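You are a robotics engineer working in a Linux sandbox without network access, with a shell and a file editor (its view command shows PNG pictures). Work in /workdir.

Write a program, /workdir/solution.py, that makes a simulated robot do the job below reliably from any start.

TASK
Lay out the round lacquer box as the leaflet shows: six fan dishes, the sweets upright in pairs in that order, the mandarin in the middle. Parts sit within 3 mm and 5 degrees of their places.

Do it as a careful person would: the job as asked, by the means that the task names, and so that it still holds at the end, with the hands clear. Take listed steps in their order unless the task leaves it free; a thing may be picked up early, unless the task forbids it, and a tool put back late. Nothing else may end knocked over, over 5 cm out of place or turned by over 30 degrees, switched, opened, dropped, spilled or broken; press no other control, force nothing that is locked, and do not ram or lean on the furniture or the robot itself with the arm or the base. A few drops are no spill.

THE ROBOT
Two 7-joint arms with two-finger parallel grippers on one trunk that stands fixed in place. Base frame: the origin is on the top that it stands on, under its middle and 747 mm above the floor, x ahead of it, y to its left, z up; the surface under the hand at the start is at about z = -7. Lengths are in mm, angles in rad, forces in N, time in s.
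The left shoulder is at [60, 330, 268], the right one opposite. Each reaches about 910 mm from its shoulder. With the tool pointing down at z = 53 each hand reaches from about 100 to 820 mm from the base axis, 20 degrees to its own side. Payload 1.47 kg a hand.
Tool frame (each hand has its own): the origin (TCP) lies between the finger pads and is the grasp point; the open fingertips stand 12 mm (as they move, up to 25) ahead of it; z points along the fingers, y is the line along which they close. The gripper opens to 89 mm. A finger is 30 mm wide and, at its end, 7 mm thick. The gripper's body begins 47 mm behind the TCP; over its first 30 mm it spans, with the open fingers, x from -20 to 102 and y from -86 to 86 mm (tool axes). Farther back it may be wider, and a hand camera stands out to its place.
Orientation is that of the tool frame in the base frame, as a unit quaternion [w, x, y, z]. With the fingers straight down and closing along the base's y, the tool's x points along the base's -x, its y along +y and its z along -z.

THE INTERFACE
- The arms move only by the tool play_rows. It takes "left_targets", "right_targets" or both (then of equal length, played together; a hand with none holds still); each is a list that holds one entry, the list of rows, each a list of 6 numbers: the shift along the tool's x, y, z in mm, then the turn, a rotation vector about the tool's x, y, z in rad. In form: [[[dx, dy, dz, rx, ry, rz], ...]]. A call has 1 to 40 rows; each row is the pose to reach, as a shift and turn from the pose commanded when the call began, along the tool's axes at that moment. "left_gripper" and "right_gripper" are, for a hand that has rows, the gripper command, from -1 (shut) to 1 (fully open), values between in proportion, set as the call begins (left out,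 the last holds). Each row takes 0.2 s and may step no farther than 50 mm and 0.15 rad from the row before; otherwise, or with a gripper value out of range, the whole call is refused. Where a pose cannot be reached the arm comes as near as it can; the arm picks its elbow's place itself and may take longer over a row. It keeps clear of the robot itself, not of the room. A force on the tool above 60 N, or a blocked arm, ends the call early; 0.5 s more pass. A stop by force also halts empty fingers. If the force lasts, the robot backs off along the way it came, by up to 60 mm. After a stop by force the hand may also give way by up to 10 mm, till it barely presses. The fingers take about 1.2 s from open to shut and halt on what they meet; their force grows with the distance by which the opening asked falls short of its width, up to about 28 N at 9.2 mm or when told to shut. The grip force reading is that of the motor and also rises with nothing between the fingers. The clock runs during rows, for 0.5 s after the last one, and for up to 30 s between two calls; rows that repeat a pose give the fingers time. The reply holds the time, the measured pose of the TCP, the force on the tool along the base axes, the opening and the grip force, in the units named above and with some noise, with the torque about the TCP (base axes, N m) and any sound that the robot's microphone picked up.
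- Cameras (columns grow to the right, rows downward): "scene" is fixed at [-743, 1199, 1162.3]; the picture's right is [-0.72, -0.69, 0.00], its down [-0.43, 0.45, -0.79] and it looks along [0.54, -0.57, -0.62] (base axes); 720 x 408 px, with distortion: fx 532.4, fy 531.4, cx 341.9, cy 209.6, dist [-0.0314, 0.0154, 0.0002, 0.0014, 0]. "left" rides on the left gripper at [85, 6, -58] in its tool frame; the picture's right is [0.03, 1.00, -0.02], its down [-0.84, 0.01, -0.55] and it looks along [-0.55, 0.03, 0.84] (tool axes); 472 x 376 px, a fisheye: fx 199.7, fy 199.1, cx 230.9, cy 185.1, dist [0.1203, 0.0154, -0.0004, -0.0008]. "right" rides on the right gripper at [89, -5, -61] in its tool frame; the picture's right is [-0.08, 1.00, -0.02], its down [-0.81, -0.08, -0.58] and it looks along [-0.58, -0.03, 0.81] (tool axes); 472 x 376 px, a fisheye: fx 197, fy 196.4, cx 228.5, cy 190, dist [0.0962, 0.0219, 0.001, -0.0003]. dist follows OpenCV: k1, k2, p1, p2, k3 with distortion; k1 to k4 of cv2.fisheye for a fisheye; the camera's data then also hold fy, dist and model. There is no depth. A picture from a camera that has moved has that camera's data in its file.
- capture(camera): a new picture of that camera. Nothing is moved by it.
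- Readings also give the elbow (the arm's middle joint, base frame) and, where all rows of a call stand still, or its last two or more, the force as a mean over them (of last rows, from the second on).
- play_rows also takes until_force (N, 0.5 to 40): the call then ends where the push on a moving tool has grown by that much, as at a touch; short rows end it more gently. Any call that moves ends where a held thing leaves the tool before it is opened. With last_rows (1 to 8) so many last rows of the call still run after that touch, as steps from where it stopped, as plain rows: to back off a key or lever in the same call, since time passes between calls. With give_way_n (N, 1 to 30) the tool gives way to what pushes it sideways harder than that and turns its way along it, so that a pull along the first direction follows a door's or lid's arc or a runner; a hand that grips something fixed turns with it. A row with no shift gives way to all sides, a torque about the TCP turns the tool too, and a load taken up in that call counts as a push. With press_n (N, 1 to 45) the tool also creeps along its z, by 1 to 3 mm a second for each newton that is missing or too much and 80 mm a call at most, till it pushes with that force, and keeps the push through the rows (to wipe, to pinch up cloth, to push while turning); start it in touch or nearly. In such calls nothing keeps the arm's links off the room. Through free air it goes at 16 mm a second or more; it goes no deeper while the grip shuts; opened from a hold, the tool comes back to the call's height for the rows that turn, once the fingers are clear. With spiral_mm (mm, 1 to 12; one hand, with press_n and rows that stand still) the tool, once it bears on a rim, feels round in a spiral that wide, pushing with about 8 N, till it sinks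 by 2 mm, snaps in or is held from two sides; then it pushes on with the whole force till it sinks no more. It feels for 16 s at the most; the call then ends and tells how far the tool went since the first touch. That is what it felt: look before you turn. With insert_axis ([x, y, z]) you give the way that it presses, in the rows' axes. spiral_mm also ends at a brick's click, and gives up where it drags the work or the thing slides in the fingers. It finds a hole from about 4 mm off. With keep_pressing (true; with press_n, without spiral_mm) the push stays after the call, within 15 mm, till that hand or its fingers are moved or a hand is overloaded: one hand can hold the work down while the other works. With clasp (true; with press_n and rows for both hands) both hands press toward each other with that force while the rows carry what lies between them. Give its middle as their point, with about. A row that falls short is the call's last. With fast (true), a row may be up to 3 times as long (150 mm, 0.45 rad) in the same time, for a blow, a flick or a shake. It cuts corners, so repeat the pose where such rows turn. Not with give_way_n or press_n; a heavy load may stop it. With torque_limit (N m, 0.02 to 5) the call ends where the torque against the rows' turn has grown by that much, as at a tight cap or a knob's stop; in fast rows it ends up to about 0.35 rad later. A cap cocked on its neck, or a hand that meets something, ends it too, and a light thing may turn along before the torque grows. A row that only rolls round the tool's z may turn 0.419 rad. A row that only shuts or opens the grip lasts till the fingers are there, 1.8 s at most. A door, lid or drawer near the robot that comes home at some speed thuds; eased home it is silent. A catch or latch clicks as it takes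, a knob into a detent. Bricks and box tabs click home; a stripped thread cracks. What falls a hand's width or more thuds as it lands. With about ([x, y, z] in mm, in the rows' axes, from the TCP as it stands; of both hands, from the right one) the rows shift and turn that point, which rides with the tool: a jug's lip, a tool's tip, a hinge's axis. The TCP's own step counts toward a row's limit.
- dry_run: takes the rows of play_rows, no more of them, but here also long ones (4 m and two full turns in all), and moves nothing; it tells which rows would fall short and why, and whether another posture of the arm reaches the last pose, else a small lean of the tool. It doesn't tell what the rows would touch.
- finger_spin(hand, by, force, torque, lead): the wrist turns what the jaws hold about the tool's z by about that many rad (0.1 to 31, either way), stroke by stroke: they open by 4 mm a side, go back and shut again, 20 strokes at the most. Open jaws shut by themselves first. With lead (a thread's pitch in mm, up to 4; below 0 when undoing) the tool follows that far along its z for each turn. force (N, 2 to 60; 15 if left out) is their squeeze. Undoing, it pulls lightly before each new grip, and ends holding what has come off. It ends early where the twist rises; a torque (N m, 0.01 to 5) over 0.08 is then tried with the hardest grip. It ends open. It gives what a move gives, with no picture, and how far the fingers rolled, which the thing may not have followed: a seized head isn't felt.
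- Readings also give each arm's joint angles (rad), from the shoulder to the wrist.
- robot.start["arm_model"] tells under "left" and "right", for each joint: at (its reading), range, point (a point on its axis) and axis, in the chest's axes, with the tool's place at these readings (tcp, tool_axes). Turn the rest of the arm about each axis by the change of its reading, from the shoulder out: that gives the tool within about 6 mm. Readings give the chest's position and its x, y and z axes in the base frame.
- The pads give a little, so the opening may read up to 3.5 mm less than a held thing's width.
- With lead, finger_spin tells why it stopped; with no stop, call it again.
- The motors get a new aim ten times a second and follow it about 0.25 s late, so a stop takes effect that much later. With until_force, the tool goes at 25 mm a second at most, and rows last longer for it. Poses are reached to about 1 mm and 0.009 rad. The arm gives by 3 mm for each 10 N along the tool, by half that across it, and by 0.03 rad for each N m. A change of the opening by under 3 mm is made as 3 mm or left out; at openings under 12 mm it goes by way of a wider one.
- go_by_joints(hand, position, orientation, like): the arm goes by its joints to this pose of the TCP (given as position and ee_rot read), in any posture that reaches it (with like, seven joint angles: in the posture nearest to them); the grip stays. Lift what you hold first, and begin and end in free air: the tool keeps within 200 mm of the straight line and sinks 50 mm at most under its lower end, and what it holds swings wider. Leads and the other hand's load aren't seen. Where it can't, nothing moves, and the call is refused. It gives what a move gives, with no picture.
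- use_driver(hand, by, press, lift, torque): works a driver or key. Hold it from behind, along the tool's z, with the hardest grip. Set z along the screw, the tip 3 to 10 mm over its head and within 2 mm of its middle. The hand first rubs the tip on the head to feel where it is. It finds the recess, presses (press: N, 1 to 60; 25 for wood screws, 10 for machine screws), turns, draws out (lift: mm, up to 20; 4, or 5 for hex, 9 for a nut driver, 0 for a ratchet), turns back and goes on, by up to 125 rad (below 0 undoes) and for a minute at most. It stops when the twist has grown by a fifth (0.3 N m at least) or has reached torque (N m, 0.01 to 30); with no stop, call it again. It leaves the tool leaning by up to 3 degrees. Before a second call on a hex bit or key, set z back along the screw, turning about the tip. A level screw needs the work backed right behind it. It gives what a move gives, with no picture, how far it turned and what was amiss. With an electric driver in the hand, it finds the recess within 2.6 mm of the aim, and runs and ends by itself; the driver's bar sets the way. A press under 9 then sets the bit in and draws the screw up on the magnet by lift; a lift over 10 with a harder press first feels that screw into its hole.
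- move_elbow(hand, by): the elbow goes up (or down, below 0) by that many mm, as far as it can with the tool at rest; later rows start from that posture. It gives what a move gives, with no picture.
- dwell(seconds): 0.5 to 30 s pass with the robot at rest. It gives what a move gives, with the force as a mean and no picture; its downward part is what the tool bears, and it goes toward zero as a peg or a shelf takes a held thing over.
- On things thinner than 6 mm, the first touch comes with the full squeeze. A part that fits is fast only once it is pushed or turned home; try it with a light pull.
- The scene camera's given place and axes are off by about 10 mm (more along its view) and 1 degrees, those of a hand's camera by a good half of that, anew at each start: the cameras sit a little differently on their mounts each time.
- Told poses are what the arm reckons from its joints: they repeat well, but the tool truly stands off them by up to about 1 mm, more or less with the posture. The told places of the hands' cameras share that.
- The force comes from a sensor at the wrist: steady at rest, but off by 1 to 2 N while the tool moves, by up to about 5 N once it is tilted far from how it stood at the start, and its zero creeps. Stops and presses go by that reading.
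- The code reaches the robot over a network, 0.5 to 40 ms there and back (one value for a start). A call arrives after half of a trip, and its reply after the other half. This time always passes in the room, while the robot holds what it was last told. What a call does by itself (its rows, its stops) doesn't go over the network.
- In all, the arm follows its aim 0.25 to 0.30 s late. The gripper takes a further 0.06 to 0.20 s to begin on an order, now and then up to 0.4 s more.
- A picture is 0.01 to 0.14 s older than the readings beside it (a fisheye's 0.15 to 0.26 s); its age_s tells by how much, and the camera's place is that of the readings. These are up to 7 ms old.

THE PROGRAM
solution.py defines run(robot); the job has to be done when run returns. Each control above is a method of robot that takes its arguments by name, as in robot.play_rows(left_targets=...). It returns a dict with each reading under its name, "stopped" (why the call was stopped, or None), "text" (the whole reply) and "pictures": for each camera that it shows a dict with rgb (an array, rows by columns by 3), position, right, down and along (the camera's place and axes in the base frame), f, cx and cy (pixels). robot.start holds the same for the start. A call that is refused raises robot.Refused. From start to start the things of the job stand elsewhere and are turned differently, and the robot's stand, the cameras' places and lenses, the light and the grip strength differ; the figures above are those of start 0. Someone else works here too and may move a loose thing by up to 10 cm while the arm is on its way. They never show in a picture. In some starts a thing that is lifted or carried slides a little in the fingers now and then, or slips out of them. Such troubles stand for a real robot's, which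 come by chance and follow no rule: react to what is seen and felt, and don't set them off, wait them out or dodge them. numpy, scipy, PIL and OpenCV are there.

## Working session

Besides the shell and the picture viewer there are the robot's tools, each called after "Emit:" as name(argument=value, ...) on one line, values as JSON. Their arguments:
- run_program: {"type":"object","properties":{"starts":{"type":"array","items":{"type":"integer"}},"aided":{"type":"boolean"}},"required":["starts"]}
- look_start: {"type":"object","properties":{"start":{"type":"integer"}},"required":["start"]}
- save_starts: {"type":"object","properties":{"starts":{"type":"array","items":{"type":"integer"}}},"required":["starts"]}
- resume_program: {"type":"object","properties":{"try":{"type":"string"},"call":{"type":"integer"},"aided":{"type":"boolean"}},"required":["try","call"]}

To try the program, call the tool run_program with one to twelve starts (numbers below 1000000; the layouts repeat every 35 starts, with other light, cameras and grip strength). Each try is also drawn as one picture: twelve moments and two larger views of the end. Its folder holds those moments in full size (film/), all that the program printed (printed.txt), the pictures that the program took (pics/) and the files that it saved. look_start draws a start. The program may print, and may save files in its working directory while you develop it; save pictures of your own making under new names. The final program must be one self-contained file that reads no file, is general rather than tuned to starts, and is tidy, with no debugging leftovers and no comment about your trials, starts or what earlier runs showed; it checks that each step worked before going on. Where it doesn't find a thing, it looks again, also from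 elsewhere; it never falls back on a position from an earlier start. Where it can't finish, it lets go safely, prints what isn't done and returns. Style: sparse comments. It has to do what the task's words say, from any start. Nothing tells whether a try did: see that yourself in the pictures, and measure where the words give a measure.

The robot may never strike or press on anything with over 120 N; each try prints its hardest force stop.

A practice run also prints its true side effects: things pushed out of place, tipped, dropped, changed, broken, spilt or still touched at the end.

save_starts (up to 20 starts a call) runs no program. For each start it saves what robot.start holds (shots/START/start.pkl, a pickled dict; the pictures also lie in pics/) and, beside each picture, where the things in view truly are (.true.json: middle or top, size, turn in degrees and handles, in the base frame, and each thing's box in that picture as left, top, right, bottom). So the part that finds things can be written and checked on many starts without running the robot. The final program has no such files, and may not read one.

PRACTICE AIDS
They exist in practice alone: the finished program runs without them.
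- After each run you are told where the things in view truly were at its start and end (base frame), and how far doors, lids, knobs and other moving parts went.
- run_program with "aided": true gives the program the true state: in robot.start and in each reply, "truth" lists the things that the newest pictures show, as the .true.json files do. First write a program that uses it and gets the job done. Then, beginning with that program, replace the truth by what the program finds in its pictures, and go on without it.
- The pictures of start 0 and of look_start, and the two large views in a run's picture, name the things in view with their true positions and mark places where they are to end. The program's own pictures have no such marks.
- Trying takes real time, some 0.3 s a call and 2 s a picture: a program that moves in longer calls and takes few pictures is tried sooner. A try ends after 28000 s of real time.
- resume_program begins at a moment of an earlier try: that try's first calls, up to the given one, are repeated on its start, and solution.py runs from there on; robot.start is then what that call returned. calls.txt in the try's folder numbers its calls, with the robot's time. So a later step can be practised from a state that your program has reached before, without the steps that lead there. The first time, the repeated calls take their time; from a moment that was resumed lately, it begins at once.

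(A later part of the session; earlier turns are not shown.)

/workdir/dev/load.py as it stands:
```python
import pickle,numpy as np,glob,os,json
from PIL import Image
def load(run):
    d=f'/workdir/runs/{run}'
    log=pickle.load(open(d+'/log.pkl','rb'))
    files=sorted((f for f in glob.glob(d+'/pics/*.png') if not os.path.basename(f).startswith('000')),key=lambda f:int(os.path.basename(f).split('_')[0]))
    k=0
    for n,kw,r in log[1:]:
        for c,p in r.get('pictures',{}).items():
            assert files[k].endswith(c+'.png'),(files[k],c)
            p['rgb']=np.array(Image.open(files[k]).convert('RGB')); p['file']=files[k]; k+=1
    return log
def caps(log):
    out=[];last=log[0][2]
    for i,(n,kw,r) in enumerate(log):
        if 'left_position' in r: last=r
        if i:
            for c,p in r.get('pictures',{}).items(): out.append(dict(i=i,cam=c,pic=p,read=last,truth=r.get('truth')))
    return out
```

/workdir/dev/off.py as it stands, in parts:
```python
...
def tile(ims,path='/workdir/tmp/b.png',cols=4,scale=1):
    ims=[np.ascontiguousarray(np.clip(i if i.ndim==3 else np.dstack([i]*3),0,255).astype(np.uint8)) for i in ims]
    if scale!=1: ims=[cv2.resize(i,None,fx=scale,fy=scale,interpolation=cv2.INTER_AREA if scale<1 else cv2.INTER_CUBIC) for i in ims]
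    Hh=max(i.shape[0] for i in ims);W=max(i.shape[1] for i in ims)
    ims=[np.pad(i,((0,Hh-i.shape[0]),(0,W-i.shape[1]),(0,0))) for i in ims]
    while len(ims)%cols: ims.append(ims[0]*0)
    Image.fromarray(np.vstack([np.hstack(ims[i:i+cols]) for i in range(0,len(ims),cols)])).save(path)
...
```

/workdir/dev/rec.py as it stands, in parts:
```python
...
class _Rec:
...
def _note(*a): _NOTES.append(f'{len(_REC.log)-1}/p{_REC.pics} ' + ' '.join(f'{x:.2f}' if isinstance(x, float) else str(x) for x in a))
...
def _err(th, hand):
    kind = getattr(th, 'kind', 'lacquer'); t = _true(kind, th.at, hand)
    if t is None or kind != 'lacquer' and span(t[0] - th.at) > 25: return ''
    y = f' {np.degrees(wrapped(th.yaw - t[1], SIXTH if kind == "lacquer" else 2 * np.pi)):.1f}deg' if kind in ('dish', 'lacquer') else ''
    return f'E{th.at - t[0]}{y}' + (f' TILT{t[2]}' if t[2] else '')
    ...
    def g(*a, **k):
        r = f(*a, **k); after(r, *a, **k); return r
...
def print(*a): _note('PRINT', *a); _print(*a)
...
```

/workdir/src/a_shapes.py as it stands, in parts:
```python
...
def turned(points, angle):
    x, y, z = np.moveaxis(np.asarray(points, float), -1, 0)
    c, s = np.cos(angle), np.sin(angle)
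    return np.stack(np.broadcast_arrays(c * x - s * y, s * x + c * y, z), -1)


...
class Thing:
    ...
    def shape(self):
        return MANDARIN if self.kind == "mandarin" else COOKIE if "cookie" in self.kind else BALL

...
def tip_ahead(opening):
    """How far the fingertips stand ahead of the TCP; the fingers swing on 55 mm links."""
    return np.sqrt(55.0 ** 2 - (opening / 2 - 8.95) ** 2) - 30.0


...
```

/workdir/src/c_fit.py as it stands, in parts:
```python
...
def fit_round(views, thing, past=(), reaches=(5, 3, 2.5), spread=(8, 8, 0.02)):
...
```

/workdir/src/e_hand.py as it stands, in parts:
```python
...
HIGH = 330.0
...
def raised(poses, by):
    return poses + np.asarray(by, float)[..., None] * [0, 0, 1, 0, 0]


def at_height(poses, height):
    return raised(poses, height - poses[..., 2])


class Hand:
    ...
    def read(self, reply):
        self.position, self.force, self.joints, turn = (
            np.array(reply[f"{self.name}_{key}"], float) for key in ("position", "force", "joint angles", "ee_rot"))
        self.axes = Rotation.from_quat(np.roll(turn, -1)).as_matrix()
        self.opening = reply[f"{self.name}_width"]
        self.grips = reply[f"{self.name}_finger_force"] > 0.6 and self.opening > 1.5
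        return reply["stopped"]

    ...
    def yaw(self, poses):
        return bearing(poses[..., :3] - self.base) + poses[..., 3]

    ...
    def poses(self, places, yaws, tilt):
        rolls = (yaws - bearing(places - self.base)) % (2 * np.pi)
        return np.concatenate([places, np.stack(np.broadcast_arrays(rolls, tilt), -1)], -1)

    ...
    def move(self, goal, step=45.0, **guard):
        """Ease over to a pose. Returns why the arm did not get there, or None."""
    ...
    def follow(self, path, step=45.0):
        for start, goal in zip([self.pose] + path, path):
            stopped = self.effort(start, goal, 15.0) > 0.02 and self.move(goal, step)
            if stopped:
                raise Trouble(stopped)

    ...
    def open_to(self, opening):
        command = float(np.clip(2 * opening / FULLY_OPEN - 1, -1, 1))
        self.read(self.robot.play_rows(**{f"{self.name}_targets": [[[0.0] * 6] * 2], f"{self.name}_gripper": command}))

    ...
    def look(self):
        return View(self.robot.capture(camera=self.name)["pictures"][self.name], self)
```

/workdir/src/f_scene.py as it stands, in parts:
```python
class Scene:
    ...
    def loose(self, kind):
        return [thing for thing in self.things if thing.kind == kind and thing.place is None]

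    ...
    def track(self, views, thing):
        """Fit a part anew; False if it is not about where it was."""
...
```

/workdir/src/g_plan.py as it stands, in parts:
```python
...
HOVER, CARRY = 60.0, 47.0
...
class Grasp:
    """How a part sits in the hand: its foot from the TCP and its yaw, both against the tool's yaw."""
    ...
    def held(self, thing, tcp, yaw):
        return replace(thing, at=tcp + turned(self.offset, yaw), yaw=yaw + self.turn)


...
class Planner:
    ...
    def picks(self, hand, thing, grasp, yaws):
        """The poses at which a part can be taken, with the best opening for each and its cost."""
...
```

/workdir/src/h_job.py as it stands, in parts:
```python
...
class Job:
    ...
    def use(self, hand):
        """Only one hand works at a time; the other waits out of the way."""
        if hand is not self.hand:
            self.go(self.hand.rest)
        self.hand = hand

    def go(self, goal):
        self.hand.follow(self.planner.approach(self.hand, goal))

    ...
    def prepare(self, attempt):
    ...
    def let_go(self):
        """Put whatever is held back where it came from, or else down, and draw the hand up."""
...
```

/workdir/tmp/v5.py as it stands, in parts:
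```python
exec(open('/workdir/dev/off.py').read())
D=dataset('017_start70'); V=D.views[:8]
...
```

Emit:
run_program(starts=[75,71], aided=true)

```text
start 75: the program ran to its end; ended at 384 s after 240 calls; force stops 0; side effects: none; picture: runs/019_start75/film.png
truly, at the start (base frame, mm): round lacquer box middle [328.0, -308.0, -1.0], turned -94.0 degrees; fan dish middle [164.0, -119.0, 1.0], turned 17.0 degrees; fan dish middle [169.0, 42.0, 1.0], turned -105.0 degrees; fan dish middle [355.0, -118.0, 1.0], turned -93.0 degrees; fan dish middle [278.0, 12.0, 1.0], turned -94.0 degrees; fan dish middle [446.0, -69.0, 1.0], turned 66.0 degrees; fan dish middle [597.0, 0.0, 1.0], turned 157.0 degrees; sesame ball middle [251.0, -637.0, 7.0], turned -56.0 degrees; sesame ball middle [360.0, -571.0, 7.0], turned -100.0 degrees; green tea ball middle [190.0, -565.0, 7.0], turned -169.0 degrees; green tea ball middle [273.0, -526.0, 7.0], turned 12.0 degrees; cocoa cookie middle [335.0, -538.0, 2.0], turned 179.0 degrees; cocoa cookie middle [156.0, -497.0, 2.0], turned 130.0 degrees; rose coconut ball middle [327.0, -657.0, 7.0], turned 18.0 degrees; rose coconut ball middle [219.0, -614.0, 7.0], turned 105.0 degrees; almond cookie middle [286.0, -576.0, 2.0], turned 43.0 degrees
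truly, at the end (base frame, mm): round lacquer box middle [328.0, -308.0, -1.0], turned -94.0 degrees; fan dish middle [164.0, -119.0, 1.0], turned 17.0 degrees; fan dish middle [169.0, 42.0, 1.0], turned -105.0 degrees; fan dish middle [355.0, -118.0, 1.0], turned -93.0 degrees; fan dish middle [278.0, 12.0, 1.0], turned -94.0 degrees; fan dish middle [446.0, -69.0, 1.0], turned 66.0 degrees; fan dish middle [597.0, 0.0, 1.0], turned 157.0 degrees; sesame ball middle [251.0, -638.0, 7.0], turned -55.0 degrees; sesame ball middle [360.0, -571.0, 7.0], turned -100.0 degrees; green tea ball middle [190.0, -564.0, 7.0], turned -170.0 degrees; green tea ball middle [273.0, -526.0, 7.0], turned 12.0 degrees; cocoa cookie middle [335.0, -538.0, 2.0], turned 179.0 degrees; cocoa cookie middle [156.0, -497.0, 2.0], turned 130.0 degrees; rose coconut ball middle [327.0, -657.0, 7.0], turned 18.0 degrees; rose coconut ball middle [218.0, -614.0, 7.0], turned 105.0 degrees; almond cookie middle [286.0, -576.0, 2.0], turned 43.0 degrees
scale 0.942
sesame ball w28.3: h23 5.1/0.2/0.3 h20 5.1/0.0/0.2 h17 -0.5/0.5/0.2 h15 3.1/9.6/0.2 h11 3.1/9.6/0.4 h8 3.1/7.2/0.4 h6 3.5/8.2/0.2 h3 3.1/6.9/2.9
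cocoa cookie w30.1: h15 5.6/0.1/0.3 h13 4.6/2.5/0.2 h10 3.3/7.8/0.2 h8 3.3/6.6/0.3 h3 3.3/7.2/0.4
green tea ball w28.3: h9 3.1/7.6/0.2 q2 3.8/18.0 q5 3.1/5.4 q8 4.3/13.0
rose coconut ball w28.3: h15 3.5/7.5/0.2 h9 3.8/6.9/3.0 q3 1.8/2.7 q7 4.3/10.0 q11 5.8/16.9
taro swirl puff w28.3: h19 5.5/0.2/0.4 h15 2.8/8.4/0.2 h9 3.1/8.3/0.3 q4 2.3/5.7 q9 4.3/15.4 q14 5.5/23.2
almond cookie w30.1: h10 3.3/7.0/0.8 q2 1.3/1.5 q6 3.6/7.5 q10 5.3/17.3
mandarin w49.9: h32 4.4/0.0/0.1 h27 4.4/0.1/0.1 h18 2.4/4.3/0.5 h11 1.9/6.9/0.8

calls 241 pics 48 real 288 s, robot 279 s

start 71: the program ran to its end; ended at 366 s after 225 calls; force stops 0; side effects: sweet cocoa broken; sweet rose broken; sweet almond broken; sweet taro broken; picture: runs/019_start71/film.png
truly, at the start (base frame, mm): round lacquer box middle [287.0, -109.0, 7.0], turned -91.0 degrees; fan dish middle [140.0, 151.0, 8.0], turned 140.0 degrees; fan dish middle [202.0, 342.0, 8.0], turned -119.0 degrees; fan dish middle [321.0, 169.0, 8.0], turned -80.0 degrees; fan dish middle [327.0, 291.0, 8.0], turned -179.0 degrees; fan dish middle [427.0, 169.0, 8.0], turned -81.0 degrees; fan dish middle [575.0, 186.0, 8.0], turned 92.0 degrees; sesame ball middle [250.0, -357.0, 15.0], turned 77.0 degrees; sesame ball middle [366.0, -380.0, 15.0], turned 112.0 degrees; green tea ball middle [148.0, -422.0, 15.0], turned -80.0 degrees; green tea ball middle [298.0, -328.0, 15.0], turned 157.0 degrees; cocoa cookie middle [365.0, -321.0, 10.0], turned -64.0 degrees; cocoa cookie middle [231.0, -310.0, 10.0], turned -56.0 degrees; rose coconut ball middle [316.0, -369.0, 15.0], turned -43.0 degrees; rose coconut ball middle [171.0, -363.0, 15.0], turned 175.0 degrees; almond cookie middle [182.0, -305.0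, 10.0], turned -169.0 degrees
truly, at the end (base frame, mm): round lacquer box middle [287.0, -109.0, 7.0], turned -91.0 degrees; fan dish middle [140.0, 151.0, 8.0], turned 140.0 degrees; fan dish middle [202.0, 342.0, 8.0], turned -119.0 degrees; fan dish middle [321.0, 169.0, 8.0], turned -80.0 degrees; fan dish middle [327.0, 291.0, 8.0], turned -179.0 degrees; fan dish middle [427.0, 169.0, 8.0], turned -81.0 degrees; fan dish middle [575.0, 186.0, 8.0], turned 92.0 degrees; sesame ball middle [250.0, -357.0, 15.0], turned 77.0 degrees; sesame ball middle [367.0, -380.0, 15.0], turned 120.0 degrees; green tea ball middle [148.0, -422.0, 15.0], turned -80.0 degrees; green tea ball middle [298.0, -328.0, 15.0], turned 158.0 degrees; cocoa cookie middle [367.0, -320.0, 10.0], turned -67.0 degrees; cocoa cookie middle [231.0, -310.0, 10.0], turned -56.0 degrees; rose coconut ball middle [316.0, -370.0, 15.0], turned -45.0 degrees; rose coconut ball middle [171.0, -363.0, 15.0], turned 175.0 degrees; almond cookie middle [182.0, -305.0, 10.0], turned -169.0 degrees
scale 1.06
sesame ball w31.8: h23 5.0/0.0/0.1 h20 5.0/0.1/0.7 h17 4.6/1.8/2.0 h14 5.0/1.1/0.9 h11 3.4/0.9/0.2 h8 6.2/0.9/0.8 h5 -2.9/1.5/0.1 h2 5.3/1.1/0.6
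cocoa cookie w33.9: h15 5.5/0.5/0.6 h14 5.8/1.7/1.5 h11 7.1/2.8/1.9 h7 5.1/0.9/0.0 h3 6.4/1.2/0.8
green tea ball w31.8: h9 6.6/3.2/1.5 q2 1.7/0.1 q5 5.9/2.0 q8 7.3/3.8
rose coconut ball w31.8: h15 5.0/1.8/1.0 h9 5.3/0.1/0.1 q3 2.6/0.1 q7 6.6/1.3 q11 9.8/1.3
taro swirl puff w31.8: h21 5.9/0.8/1.3 h15 5.0/1.8/1.4 h10 7.0/3.8/1.5 q4 3.7/1.2 q9 8.6/0.2 q14 8.9/1.1
almond cookie w33.9: h10 5.1/1.2/-0.1 q2 2.2/0.1 q6 5.8/1.0 q10 1.1/0.5
mandarin w56.2: h32 3.5/0.0/0.2 h26 3.8/3.1/0.8 h18 2.2/7.0/0.5 h11 1.8/7.2/3.1

calls 226 pics 40 real 281 s, robot 272 s
```

```bash
cd /workdir && cat > tmp/v7.py <<'E'
import pickle,numpy as np,sys
for name in ('019_start71','019_start75'):
    L=pickle.load(open(f'runs/{name}/log.pkl','rb')); t=0; print(name); line=''; texts=set()
    for i,(n,k,r) in enumerate(L):
        if n=='capture' and line: print(line); line=''
        for h in('left','right'):
            if h+'_gripper' in k and i>80:
                line+=f"{h[0] if not line else ''}{(k[h+'_gripper']+1)*44.35:.1f}>{r[h+'_width']}/{r[h+'_finger_force']}/{r['clock']-t:.1f}s "
                texts|={l.split(':')[0] if l.split(':')[0].startswith(('left','right','chest','clock')) else l for l in r['text'].split('\n')}
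        t=r.get('clock',t)
    print([x for x in texts if not x.startswith(('left','right','chest','clock'))])
E
python tmp/v7.py | cut -c1-420
```

```text
019_start71
r88.7>88.7/0.1/2.0s 
r41.8>41.6/0.0/1.8s 
r26.3>26.8/0.0/1.4s 37.8>37.6/0.2/1.2s 26.3>26.8/0.1/1.4s 37.8>37.6/0.1/1.4s 26.3>27.2/1.8/1.7s 37.8>38.0/0.0/1.5s 26.3>26.8/1.1/1.4s 37.8>37.6/0.1/1.4s 26.3>28.4/0.9/1.7s 37.8>37.6/0.1/1.4s 26.3>25.6/0.9/1.6s 37.8>37.6/0.1/1.4s 26.3>34.7/1.5/1.7s 37.8>38.0/0.1/1.4s 26.3>26.5/1.1/1.4s 37.8>38.0/0.1/1.4s 
r43.9>43.9/0.0/1.2s 
r28.4>28.4/0.5/1.4s 39.9>40.3/0.0/1.4s 28.4>28.1/1.7/1.6s 39.9>39.6/0.1/1.4s 28.4>26.8/2.8/1.3s 39.9>39.6/0.0/1.4s 28.4>28.8/0.9/1.9s 39.9>39.6/0.1/1.4s 28.4>27.5/1.2/1.2s 39.9>39.6/0.1/1.4s 
r41.8>42.8/0.1/1.0s 
r26.3>25.2/3.2/1.6s 37.8>37.6/0.1/1.4s 29.8>30.1/0.1/1.4s 26.8>25.9/2.0/1.2s 23.8>24.5/3.8/1.2s 
r37.8>38.0/0.0/1.4s 
r41.8>41.9/0.1/1.0s 
r26.3>26.8/1.8/1.4s 37.8>37.6/0.1/1.4s 26.3>26.5/0.1/1.8s 37.8>38.0/0.0/1.4s 28.8>29.2/0.1/1.4s 24.8>25.2/1.3/1.8s 20.8>22.0/1.3/1.5s 
r37.8>37.6/0.0/1.4s 
r41.8>41.6/0.0/1.2s 
r26.3>25.9/0.8/1.4s 37.8>38.0/0.0/1.4s 26.3>26.8/1.8/1.6s 37.8>37.6/0.0/1.4s 26.3>24.8/3.8/1.6s 37.8>37.3/0.0/1.4s 27.8>28.1/1.2/1.4s 22.8>23.2/0.2/1.6s 17.8>22.9/1.1/1.8s 
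r37.8>37.6/0.0/1.4s 
r43.9>43.6/0.0/1.4s 
r28.4>28.8/1.2/1.9s 39.9>39.6/0.1/1.4s 31.9>31.7/0.1/1.4s 27.9>28.1/1.0/1.0s 23.9>32.8/0.5/1.8s 
r39.9>39.6/0.1/1.4s 
r66.2>66.8/0.1/1.6s 
r52.2>52.7/0.0/1.4s 62.2>62.8/0.0/1.2s 52.2>52.4/3.1/1.2s 62.2>62.5/0.1/1.2s 52.2>54.0/7.0/2.0s 62.2>62.5/0.0/1.2s 52.2>54.4/7.2/2.2s 62.2>62.8/0.0/1.2s 
['stopped in row 2 (right hand): the held thing left the tool; the commanded pose is now the measured one']
019_start75
l88.7>88.8/0.0/2.0s 
r38.3>38.0/0.1/1.8s 
r22.8>23.2/0.2/1.3s 34.3>34.0/0.1/1.2s 22.8>23.2/0.0/1.5s 34.3>34.0/0.0/1.4s 22.8>28.8/0.5/2.0s 34.3>34.5/0.0/1.4s 22.8>25.2/9.6/1.4s 34.3>34.5/0.0/1.2s 22.8>25.2/9.6/1.9s 34.3>34.5/0.0/1.2s 22.8>25.2/7.2/1.9s 34.3>34.8/0.1/1.3s 22.8>24.8/8.2/1.9s 34.3>34.0/0.1/1.2s 22.8>25.2/6.9/2.1s 34.3>34.5/0.0/1.1s 
r40.1>40.5/0.1/1.2s 
r24.6>24.5/0.1/1.3s 36.1>36.5/0.1/1.4s 24.6>25.5/2.5/1.2s 36.1>36.5/0.1/1.4s 24.6>26.8/7.8/1.3s 36.1>36.0/0.0/1.4s 24.6>26.8/6.6/2.3s 36.1>36.0/0.0/1.4s 24.6>26.8/7.2/2.2s 36.1>36.5/0.1/1.3s 
r22.8>25.2/7.6/2.1s 34.3>34.5/0.1/1.4s 26.3>24.5/18.0/1.1s 23.3>25.2/5.4/1.5s 20.3>24.0/13.0/1.8s 
r34.3>34.5/0.1/1.1s 
r38.3>38.5/0.0/1.1s 
r22.8>24.8/7.5/2.1s 34.3>34.5/0.0/1.4s 22.8>24.5/6.9/2.2s 34.3>34.0/0.0/1.3s 25.3>26.5/2.7/1.4s 21.3>24.0/10.0/1.9s 17.3>22.5/16.9/1.7s 
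r34.3>34.8/0.0/1.4s 
r38.3>38.8/0.0/1.0s 
r22.8>22.8/0.2/1.4s 34.3>34.8/0.1/1.3s 22.8>25.5/8.4/2.1s 34.3>34.8/0.0/1.4s 22.8>25.2/8.3/2.0s 34.3>34.5/0.1/1.5s 24.3>26.0/5.7/2.2s 19.3>24.0/15.4/1.9s 14.3>22.8/23.2/0.9s 
r34.3>34.5/0.1/1.6s 
r40.1>40.5/0.1/1.4s 
r24.6>26.8/7.0/2.0s 36.1>36.0/0.1/1.3s 28.1>28.8/1.5/1.2s 24.1>26.5/7.5/1.7s 20.1>24.8/17.3/1.7s 
r36.1>36.8/0.0/1.4s 
r59.9>59.5/0.0/1.4s 
r45.9>45.5/0.0/1.4s 55.9>55.5/0.0/1.3s 45.9>45.5/0.1/1.3s 55.9>55.5/0.0/1.2s 45.9>47.5/4.3/1.1s 55.9>56.5/0.0/1.4s 45.9>48.0/6.9/1.3s 55.9>56.0/0.0/1.2s 
['stopped in row 2 (right hand): the held thing left the tool; the commanded pose is now the measured one']
```

```bash
cd /workdir && cat > tmp/v8.py <<'E'
exec(open('/workdir/dev/off.py').read())
ims=[]
for name in ('019_start71','019_start75'):
    L=load(name); k=0
    for c in caps(L):
        if c['i']>80 and c['read']['right_width']<33.5 and c['cam']=='right':
            im=cv2.resize(c['pic']['rgb'][150:310,150:330],None,fx=2.6,fy=2.6,interpolation=cv2.INTER_CUBIC); cv2.putText(im,f"{name[-2:]} {c['read']['right_width']} {c['read']['right_finger_force']}",(5,20),0,0.6,(0,255,255),2); ims.append(im)
    print([ (i,r['right_width']) for i,(n,k,r) in enumerate(L) if 'left the' in (r.get('stopped') or '')])
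tile(ims,cols=4)
E
python tmp/v8.py
```

```text
[(100, 27.2), (106, 28.4), (112, 34.7), (133, 28.8), (162, 26.5), (165, 25.2), (166, 22.0), (185, 23.2), (186, 22.9), (196, 28.8), (200, 32.8)]
[(117, 28.8)]
```

View /workdir/tmp/b.png

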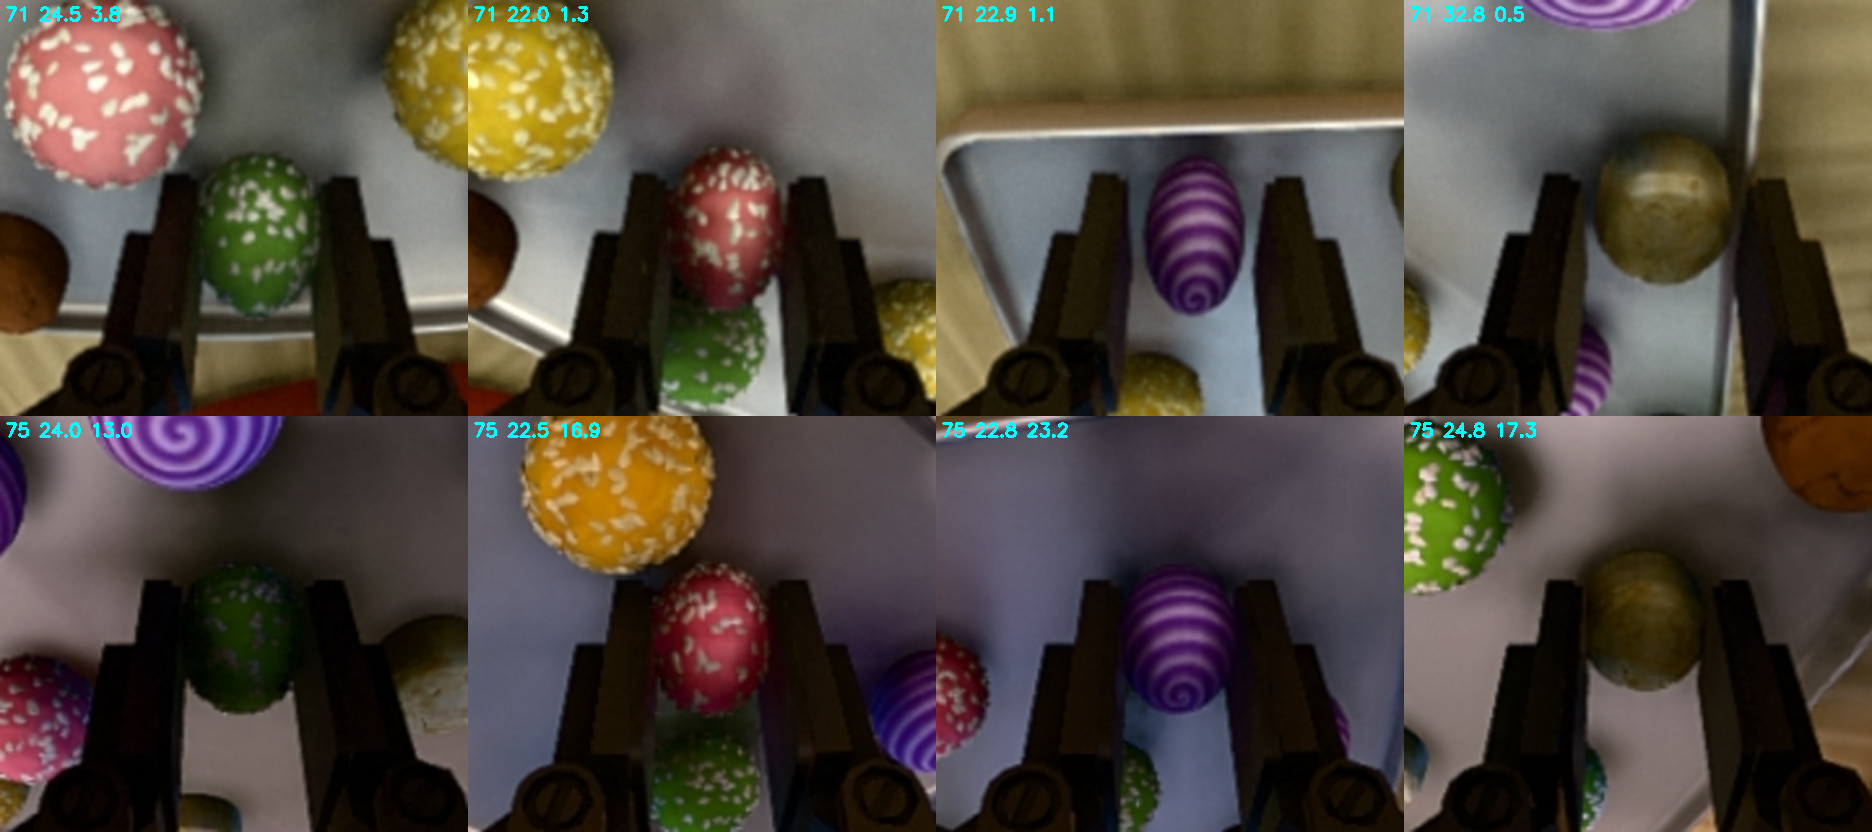

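```bash
cd /workdir && cat > tmp/e4.py <<'E'
def _lay(s):
    for h in s.hands: h.follow([at_height(h.pose,HIGH),h.rest])
    s.prepare(0); S=s.scene; sc=S.box.scale; _note('X scale',round(sc,3))
    def ff(h): r=_REC.log[-1][2]; return f"{r[h.name+'_finger_force']}{'!' if r['stopped'] else ''}"
    for kind,q,hs in (('sesame ball',2,(9,13)),('cocoa cookie',2.5,(9,12)),('green tea ball',3,(9,16)),('rose coconut ball',4,(7,12)),('taro swirl puff',3,(9,13)),('almond cookie',3.5,(9,12))):
      for t,z in zip(S.loose(kind),hs):
        best=None; w=t.shape.width*sc; g=Grasp(0.0,np.array([0,0,-tip_ahead(w-q)-z*sc]),0.0,w,w-6,w+1,0)
        for h in s.hands:
            P,O,C=s.planner.picks(h,t,g,np.radians(np.arange(0,360,15))); C=C+0.1*abs(P[:,3]-np.pi); k=C.argmin(); c=C[k]+0.5*(h is not s.hand)
            if best is None or c<best[0]: best=c,h,P[k]
        if best[0]>3: _note('X',kind,'skipped'); continue
        _,h,P=best
        try:
            s.use(h); s.go(raised(P,HOVER)); s.open_to(w+10); H=h.pose; S.track([h.look()],t); yaw=h.yaw(P); P=g.poses(h,t.at,yaw); a=t.at.copy(); out=f'X {kind[:5]} q{q} h{z}:'
            h.follow([raised(P,30)],15.0); h.move(P,5.0); h.open_to(w-q); out+=f' {w-h.opening:.1f}/{ff(h)}'; h.look(); p0=h.position.copy()
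            for Q in (raised(P,40),raised(P,40)+[40,0,0,0.3,0],raised(P,40)): h.move(Q,30.0); out+=f' {w-h.opening:.1f}/{ff(h)}'
            v=h.look(); held=g.held(t,v.tool,yaw); f,sh=fit_round([v],held); out+=f' held {sh:.2f} {turned(f.at-held.at,-yaw)} {_err(held,h)}'
            h.move(raised(P,(19-z)*sc),5.0); h.look(); p1=h.position.copy(); h.open_to(w+6); h.look(); h.follow([H],15.0); s.open_to(w+10); ok=S.track([h.look()],t)
            _note(out,'moved',bool(ok),turned(t.at-a-(p1-p0),-yaw)[:2],_err(t,h))
        except Trouble as e: _note('X',kind,e); h.open_to(w+8); s.let_go()
Job.lay_out=_lay
_score=lambda:''
Job.wrong=lambda *a:[]
E
./mk tmp/e4.py
```

```text
1708 solution.py
```

Emit:
run_program(starts=[75,71,0], aided=true)

```text
start 75: the program ran to its end; ended at 438 s after 314 calls; force stops 0; side effects: none; picture: runs/020_start75/film.png
truly, at the start (base frame, mm): round lacquer box middle [328.0, -308.0, -1.0], turned -94.0 degrees; fan dish middle [164.0, -119.0, 1.0], turned 17.0 degrees; fan dish middle [169.0, 42.0, 1.0], turned -105.0 degrees; fan dish middle [355.0, -118.0, 1.0], turned -93.0 degrees; fan dish middle [278.0, 12.0, 1.0], turned -94.0 degrees; fan dish middle [446.0, -69.0, 1.0], turned 66.0 degrees; fan dish middle [597.0, 0.0, 1.0], turned 157.0 degrees; sesame ball middle [251.0, -637.0, 7.0], turned -56.0 degrees; sesame ball middle [360.0, -571.0, 7.0], turned -100.0 degrees; green tea ball middle [190.0, -565.0, 7.0], turned -169.0 degrees; green tea ball middle [273.0, -526.0, 7.0], turned 12.0 degrees; cocoa cookie middle [335.0, -538.0, 2.0], turned 179.0 degrees; cocoa cookie middle [156.0, -497.0, 2.0], turned 130.0 degrees; rose coconut ball middle [327.0, -657.0, 7.0], turned 18.0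 degrees; rose coconut ball middle [219.0, -614.0, 7.0], turned 105.0 degrees; almond cookie middle [286.0, -576.0, 2.0], turned 43.0 degrees
truly, at the end (base frame, mm): round lacquer box middle [328.0, -308.0, -1.0], turned -94.0 degrees; fan dish middle [164.0, -119.0, 1.0], turned 17.0 degrees; fan dish middle [169.0, 42.0, 1.0], turned -105.0 degrees; fan dish middle [355.0, -118.0, 1.0], turned -93.0 degrees; fan dish middle [278.0, 12.0, 1.0], turned -94.0 degrees; fan dish middle [446.0, -69.0, 1.0], turned 66.0 degrees; fan dish middle [597.0, 0.0, 1.0], turned 157.0 degrees; sesame ball middle [251.0, -637.0, 7.0], turned -56.0 degrees; sesame ball middle [360.0, -572.0, 7.0], turned -99.0 degrees; green tea ball middle [245.0, -537.0, 8.0], turned 49.0 degrees; green tea ball middle [275.0, -525.0, 7.0], turned 13.0 degrees; cocoa cookie middle [338.0, -535.0, 2.0], turned 177.0 degrees; cocoa cookie middle [156.0, -497.0, 2.0], turned 131.0 degrees; rose coconut ball middle [327.0, -656.0, 7.0], turned 17.0 degrees; rose coconut ball middle [219.0, -613.0, 7.0], turned 104.0 degrees; almond cookie middle [316.0, -550.0, 8.0], turned -147.0 degrees

calls 315 pics 102 real 389 s, robot 380 s

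start 71: the program ran to its end; ended at 360 s after 236 calls; force stops 0; side effects: none; picture: runs/020_start71/film.png
truly, at the start (base frame, mm): round lacquer box middle [287.0, -109.0, 7.0], turned -91.0 degrees; fan dish middle [140.0, 151.0, 8.0], turned 140.0 degrees; fan dish middle [202.0, 342.0, 8.0], turned -119.0 degrees; fan dish middle [321.0, 169.0, 8.0], turned -80.0 degrees; fan dish middle [327.0, 291.0, 8.0], turned -179.0 degrees; fan dish middle [427.0, 169.0, 8.0], turned -81.0 degrees; fan dish middle [575.0, 186.0, 8.0], turned 92.0 degrees; sesame ball middle [250.0, -357.0, 15.0], turned 77.0 degrees; sesame ball middle [366.0, -380.0, 15.0], turned 112.0 degrees; green tea ball middle [148.0, -422.0, 15.0], turned -80.0 degrees; green tea ball middle [298.0, -328.0, 15.0], turned 157.0 degrees; cocoa cookie middle [365.0, -321.0, 10.0], turned -64.0 degrees; cocoa cookie middle [231.0, -310.0, 10.0], turned -56.0 degrees; rose coconut ball middle [316.0, -369.0, 15.0], turned -43.0 degrees; rose coconut ball middle [171.0, -363.0, 15.0], turned 175.0 degrees; almond cookie middle [182.0, -305.0, 10.0], turned -169.0 degrees
truly, at the end (base frame, mm): round lacquer box middle [287.0, -109.0, 7.0], turned -91.0 degrees; fan dish middle [140.0, 151.0, 8.0], turned 140.0 degrees; fan dish middle [202.0, 342.0, 8.0], turned -119.0 degrees; fan dish middle [321.0, 169.0, 8.0], turned -80.0 degrees; fan dish middle [327.0, 291.0, 8.0], turned -179.0 degrees; fan dish middle [427.0, 169.0, 8.0], turned -81.0 degrees; fan dish middle [575.0, 186.0, 8.0], turned 92.0 degrees; sesame ball middle [250.0, -356.0, 15.0], turned 74.0 degrees; sesame ball middle [366.0, -380.0, 15.0], turned 113.0 degrees; green tea ball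 middle [148.0, -422.0, 15.0], turned -80.0 degrees; green tea ball middle [297.0, -330.0, 15.0], turned 158.0 degrees; cocoa cookie middle [365.0, -321.0, 10.0], turned -64.0 degrees; cocoa cookie middle [234.0, -309.0, 10.0], turned -59.0 degrees; rose coconut ball middle [320.0, -368.0, 15.0], turned -74.0 degrees; rose coconut ball middle [171.0, -363.0, 15.0], turned 175.0 degrees; almond cookie middle [182.0, -305.0, 10.0], turned -169.0 degrees

calls 237 pics 70 real 316 s, robot 307 s

start 0: the program ran to its end; ended at 395 s after 297 calls; force stops 0; side effects: none; picture: runs/020_start0/film.png
truly, at the start (base frame, mm): round lacquer box middle [345.0, 169.0, 4.0], turned -86.0 degrees; fan dish middle [201.0, 371.0, 5.0], turned 47.0 degrees; fan dish middle [167.0, 509.0, 5.0], turned -104.0 degrees; fan dish middle [321.0, 399.0, 5.0], turned -73.0 degrees; fan dish middle [307.0, 550.0, 5.0], turned -100.0 degrees; fan dish middle [436.0, 427.0, 5.0], turned -96.0 degrees; fan dish middle [550.0, 570.0, 5.0], turned -18.0 degrees; sesame ball middle [300.0, -17.0, 12.0], turned -140.0 degrees; green tea ball middle [146.0, -31.0, 12.0], turned 80.0 degrees; green tea ball middle [192.0, -21.0, 12.0], turned -65.0 degrees; cocoa cookie middle [132.0, -139.0, 7.0], turned -103.0 degrees; cocoa cookie middle [251.0, -41.0, 7.0], turned 94.0 degrees; rose coconut ball middle [293.0, -165.0, 12.0], turned 4.0 degrees; rose coconut ball middle [325.0, -93.0, 12.0], turned -21.0 degrees; almond cookie middle [244.0, -151.0, 7.0], turned -132.0 degrees; almond cookie middle [220.0, -108.0, 7.0], turned -129.0 degrees
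truly, at the end (base frame, mm): round lacquer box middle [345.0, 169.0, 4.0], turned -86.0 degrees; fan dish middle [201.0, 371.0, 5.0], turned 47.0 degrees; fan dish middle [167.0, 509.0, 5.0], turned -104.0 degrees; fan dish middle [321.0, 399.0, 5.0], turned -73.0 degrees; fan dish middle [307.0, 550.0, 5.0], turned -100.0 degrees; fan dish middle [436.0, 427.0, 5.0], turned -96.0 degrees; fan dish middle [550.0, 570.0, 5.0], turned -18.0 degrees; sesame ball middle [299.0, -20.0, 12.0], turned -138.0 degrees; sesame ball middle [110.0, -94.0, 12.0], turned 153.0 degrees; green tea ball middle [146.0, -31.0, 12.0], turned 81.0 degrees; green tea ball middle [192.0, -21.0, 12.0], turned -64.0 degrees; cocoa cookie middle [131.0, -139.0, 7.0], turned -103.0 degrees; cocoa cookie middle [251.0, -40.0, 7.0], turned 94.0 degrees; rose coconut ball middle [295.0, -165.0, 12.0], turned 6.0 degrees; rose coconut ball middle [323.0, -96.0, 12.0], turned -23.0 degrees; almond cookie middle [243.0, -159.0, 7.0], turned -132.0 degrees

calls 298 pics 94 real 359 s, robot 350 s
```

```bash
cd /workdir && for s in 75 71 0; do W=200 ./nt 020_start$s | grep -E " X |STOP" | sed 's/ X / /'; done
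```

```text
106/p30 scale 0.94
124/p36 sesam q2 h9: 1.1/1.6 1.1/2.1 1.1/2.0 1.1/2.3 held 1.00 [0.9 1.4 0.] E[0.7 -0.2 0.7] moved True [0.3 0.] E[-0.1 0. 0.9]
141/p42 sesam q2 h13: 1.1/2.2 1.1/2.2 1.1/2.7 1.1/2.0 held 1.00 [-0.5 0.2 -0.] E[0.2 0.1 1.] moved True [0. 0.4] E[0.9 1.2 0.9]
158/p48 cocoa q2.5 h9: 2.2/3.5 2.2/3.2 2.2/3.3 2.2/3.3 held 1.00 [-0.3 -0.2 -0.] E[1.4 0.5 1.1] moved True [0.1 0.5] E[1.1 -0.3 0.9]
175/p54 cocoa q2.5 h12: 1.7/0.9 1.7/1.4 1.7/1.6 1.7/1.1 held 1.00 [-0.4 0.1 -0.] E[0.5 -0.1 0.9] moved True [-0.5 -0.3] E[1. -0.3 0.9]
192/p60 green q3 h9: 1.5/3.5 1.5/3.1 1.5/3.1 1.5/2.8 held 0.97 [0.1 -0.7 -0.] E[0.4 0.6 0.8] moved True [0.3 0.] E[0.5 1.1 0.9]
199/p62 STOP stop5 the held thing left the tool; the commanded pose is now the measured one [-0.1 0.2 -0.1]
209/p66 green q3 h16: 1.5/3.0! 0.3/1.6! 2.8/0.1 2.8/0.0 held 0.35 [-3.2 -5.5 -0.] moved False [-0.7 -0.5] 
216/p68 STOP stop1 the held thing left the tool; the commanded pose is now the measured one [-0.1 -0.1 0.1]
226/p72 rose q4 h7: 0.8/0.1 2.8/5.1! 2.8/4.5 2.8/4.6 held 1.00 [-1.7 0.1 -0.] E[1.1 0.1 2.1] moved True [-0.4 -0.2] E[1.1 0.6 0.9]
243/p78 rose q4 h12: 2.3/5.5 2.3/5.9 2.3/6.1 2.3/5.5 held 1.00 [1. 0.4 -0.] E[1.3 0.7 0.5] moved True [-0.4 0.2] E[0.9 0.2 0.9]
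260/p84 taro q3 h9: 1.5/3.9! 1.5/3.0 1.5/2.9 1.5/3.2 held 1.00 [-0.4 -0. -0.] moved True [-0.6 0.1] 
277/p90 taro q3 h13: 1.8/4.3 1.8/4.5 1.8/4.5 1.8/4.2 held 1.00 [-0.4 -0.1 -0.] moved True [-0.1 -0.6] 
295/p96 almon q3.5 h9: 1.4/4.2! 2.7/4.5 2.7/4.3 2.7/4.0 held 0.89 [-1.7 0.3 -0.] moved True [0.8 0.2] 
312/p102 almon q3.5 h12: -0.6/1.0! 3.4/0.0 3.4/0.1 3.4/0.0 held 0.55 [4.7 0.5 0.] moved False [-0.4 0.5] 
85/p22 scale 1.06
105/p28 sesam q2 h9: 1.8/1.1 1.8/0.2 1.8/0.8 1.8/0.6 held 1.00 [1.3 0.1 -0.] E[1.6 -1.1 1.] TILT1 moved True [-0.3 -0.8] E[0.9 -0.5 0.7]
122/p34 sesam q2 h13: 1.5/1.8 1.8/1.2 1.5/0.3 1.5/1.0 held 1.00 [0.6 -0.3 -0.] E[1.4 0.1 1.2] moved True [-0.2 -1.1] E[1.1 0.6 0.7]
143/p40 cocoa q2.5 h9: 2.9/0.0! 2.3/0.9 2.3/0.3 2.3/0.6 held 1.00 [-0.3 -0.1 -0.] E[0.4 -0.4 1.8] moved True [-1.2 -3.5] E[0.9 -0.5 0.9]
164/p46 cocoa q2.5 h12: 2.9/0.0 2.9/0.0 2.9/0.0 2.9/0.0 held 0.56 [4.2 2. 0.] E[2.1 0.6 40.7] moved True [0.3 -0.5] E[1.5 0.5 0.7]
182/p52 green q3 h9: 3.5/1.1 3.8/0.8 3.8/0.5 3.8/0.6 held 1.00 [0.4 1.3 -0.] E[0.6 0.3 0.8] moved True [-0.1 2.2] E[1.3 1.2 0.7]
182/p52 green tea ball skipped
199/p58 rose q4 h7: 4.7/1.2 5.1/1.3 5.1/1.4 5.1/0.6 held 1.00 [1.6 -0.8 0.] E[0.7 -0.6 0.9] moved True [-3.3 -4.2] E[0.4 0.9 0.7]
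199/p58 rose coconut ball skipped
199/p58 taro swirl puff skipped
216/p64 taro q3 h13: 2.4/1.7 2.7/1.4 2.7/1.1 2.7/0.9 held 1.00 [-1. -0.1 -0.] moved True [0.3 0.6] 
234/p70 almon q3.5 h9: 4.5/0.7 4.5/0.6 4.5/1.2 4.5/0.5 held 0.94 [-0.8 -0.5 -0.] moved True [-0.4 -0.8] 
234/p70 almond cookie skipped
85/p22 scale 1.06
105/p28 sesam q2 h9: 1.8/0.0! 1.8/0.1 1.8/0.1 1.8/0.6 held 1.00 [0.1 0.4 -0.] E[0.6 0.5 1.] moved True [-2.2 0.4] E[-0.1 1.1 0.7]
122/p34 sesam q2 h13: -8.0/0.0 1.8/1.3 1.8/1.0 1.8/1.3 held 0.87 [0.6 -0.9 -0.] E[0.6 1.4 1.7] moved True [2.2 1.4] E[1. 1.9 0.7]
141/p40 cocoa q2.5 h9: 2.6/0.5 2.6/0.5 2.6/1.3 2.6/0.6 held 1.00 [-0.7 -0.1 -0.] E[0.7 1.1 1.8] moved True [0.4 -0.3] E[0.5 0.8 0.7]
158/p46 cocoa q2.5 h12: 2.6/0.6 2.6/0.0 2.6/0.1 2.6/0.1 held 0.51 [-1.6 -0.3 0.] E[0.7 0.1 41.] moved True [-1. -0.8] E[0.6 1.1 0.7]
176/p52 green q3 h9: 2.4/1.4! 3.0/0.7 3.0/0.5 3.0/0.8 held 0.94 [-0.1 -0.1 -0.] E[0.5 0.2 1.7] moved True [0.2 0.1] E[0.8 1.5 0.7]
183/p54 STOP stop3 the held thing left the tool; the commanded pose is now the measured one [-0.2 0.1 0.]
193/p58 green q3 h16: 2.4/1.7 3.0/0.0! 3.0/0.1 3.0/0.0 held 0.68 [4.8 3.6 0.] E[1. 0.9 40.3] moved True [-0.2 -0.1] E[0.7 1.1 0.7]
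210/p64 rose q4 h7: 3.3/1.1 3.6/1.1 3.6/0.2 3.6/1.0 held 0.91 [1.2 1.2 0.] E[0.1 0.8 1.3] moved True [-0.3 1.4] E[0.3 0.5 0.7]
217/p66 STOP stop5 the held thing left the tool; the commanded pose is now the measured one [-0.1 0.3 -0.1]
227/p70 rose q4 h12: 3.3/1.4 4.2/0.0! 4.2/0.1 4.2/0.2 held 0.68 [5.2 -0.2 -0.] E[2.3 3.5 41.] moved True [1.9 1.2] E[2. 0.9 0.7]
244/p76 taro q3 h9: 2.4/0.8 2.4/0.6 2.4/0.6 2.4/0.6 held 1.00 [1.8 -0. -0.] moved True [-0.3 -1.9] 
261/p82 taro q3 h13: 2.4/1.0 2.4/0.9 2.4/1.2 2.4/1.6 held 1.00 [0. 0.5 -0.] moved True [-4.7 1.4] 
278/p88 almon q3.5 h9: 3.2/1.1 3.2/0.3 3.2/0.7 3.2/0.7 held 0.77 [1.2 -0.8 0.] E[1.5 -0.5 2.] moved False [-0.2 -0.1] E[2.5 7.7 0.7]
295/p94 almon q3.5 h12: 2.6/0.9 3.5/0.0 3.5/0.0 3.5/0.0 held 0.63 [5.3 -3.2 0.] moved True [0.5 -0.5] 
```

```bash
cd /workdir && cat > tmp/v9.py <<'E'
exec(open('/workdir/dev/off.py').read())
ims=[]
for name,ends in (('020_start71',(40,58)),('020_start0',(28,82,88)),('020_start75',(102,))):
    C=caps(load(name))
    for e in ends:
      for c in C[e-5:e]:
        im=cv2.resize(c['pic']['rgb'][140:290,150:330],None,fx=2,fy=2,interpolation=cv2.INTER_CUBIC); cv2.putText(im,f"{name[-2:]} {c['read'][c['cam']+'_width']} {c['read'][c['cam']+'_finger_force']}",(5,20),0,0.6,(0,255,255),2); ims.append(255*(im/255.)**0.7)
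tile(ims,cols=5)
E
python tmp/v9.py
```

```text
(no output)
```

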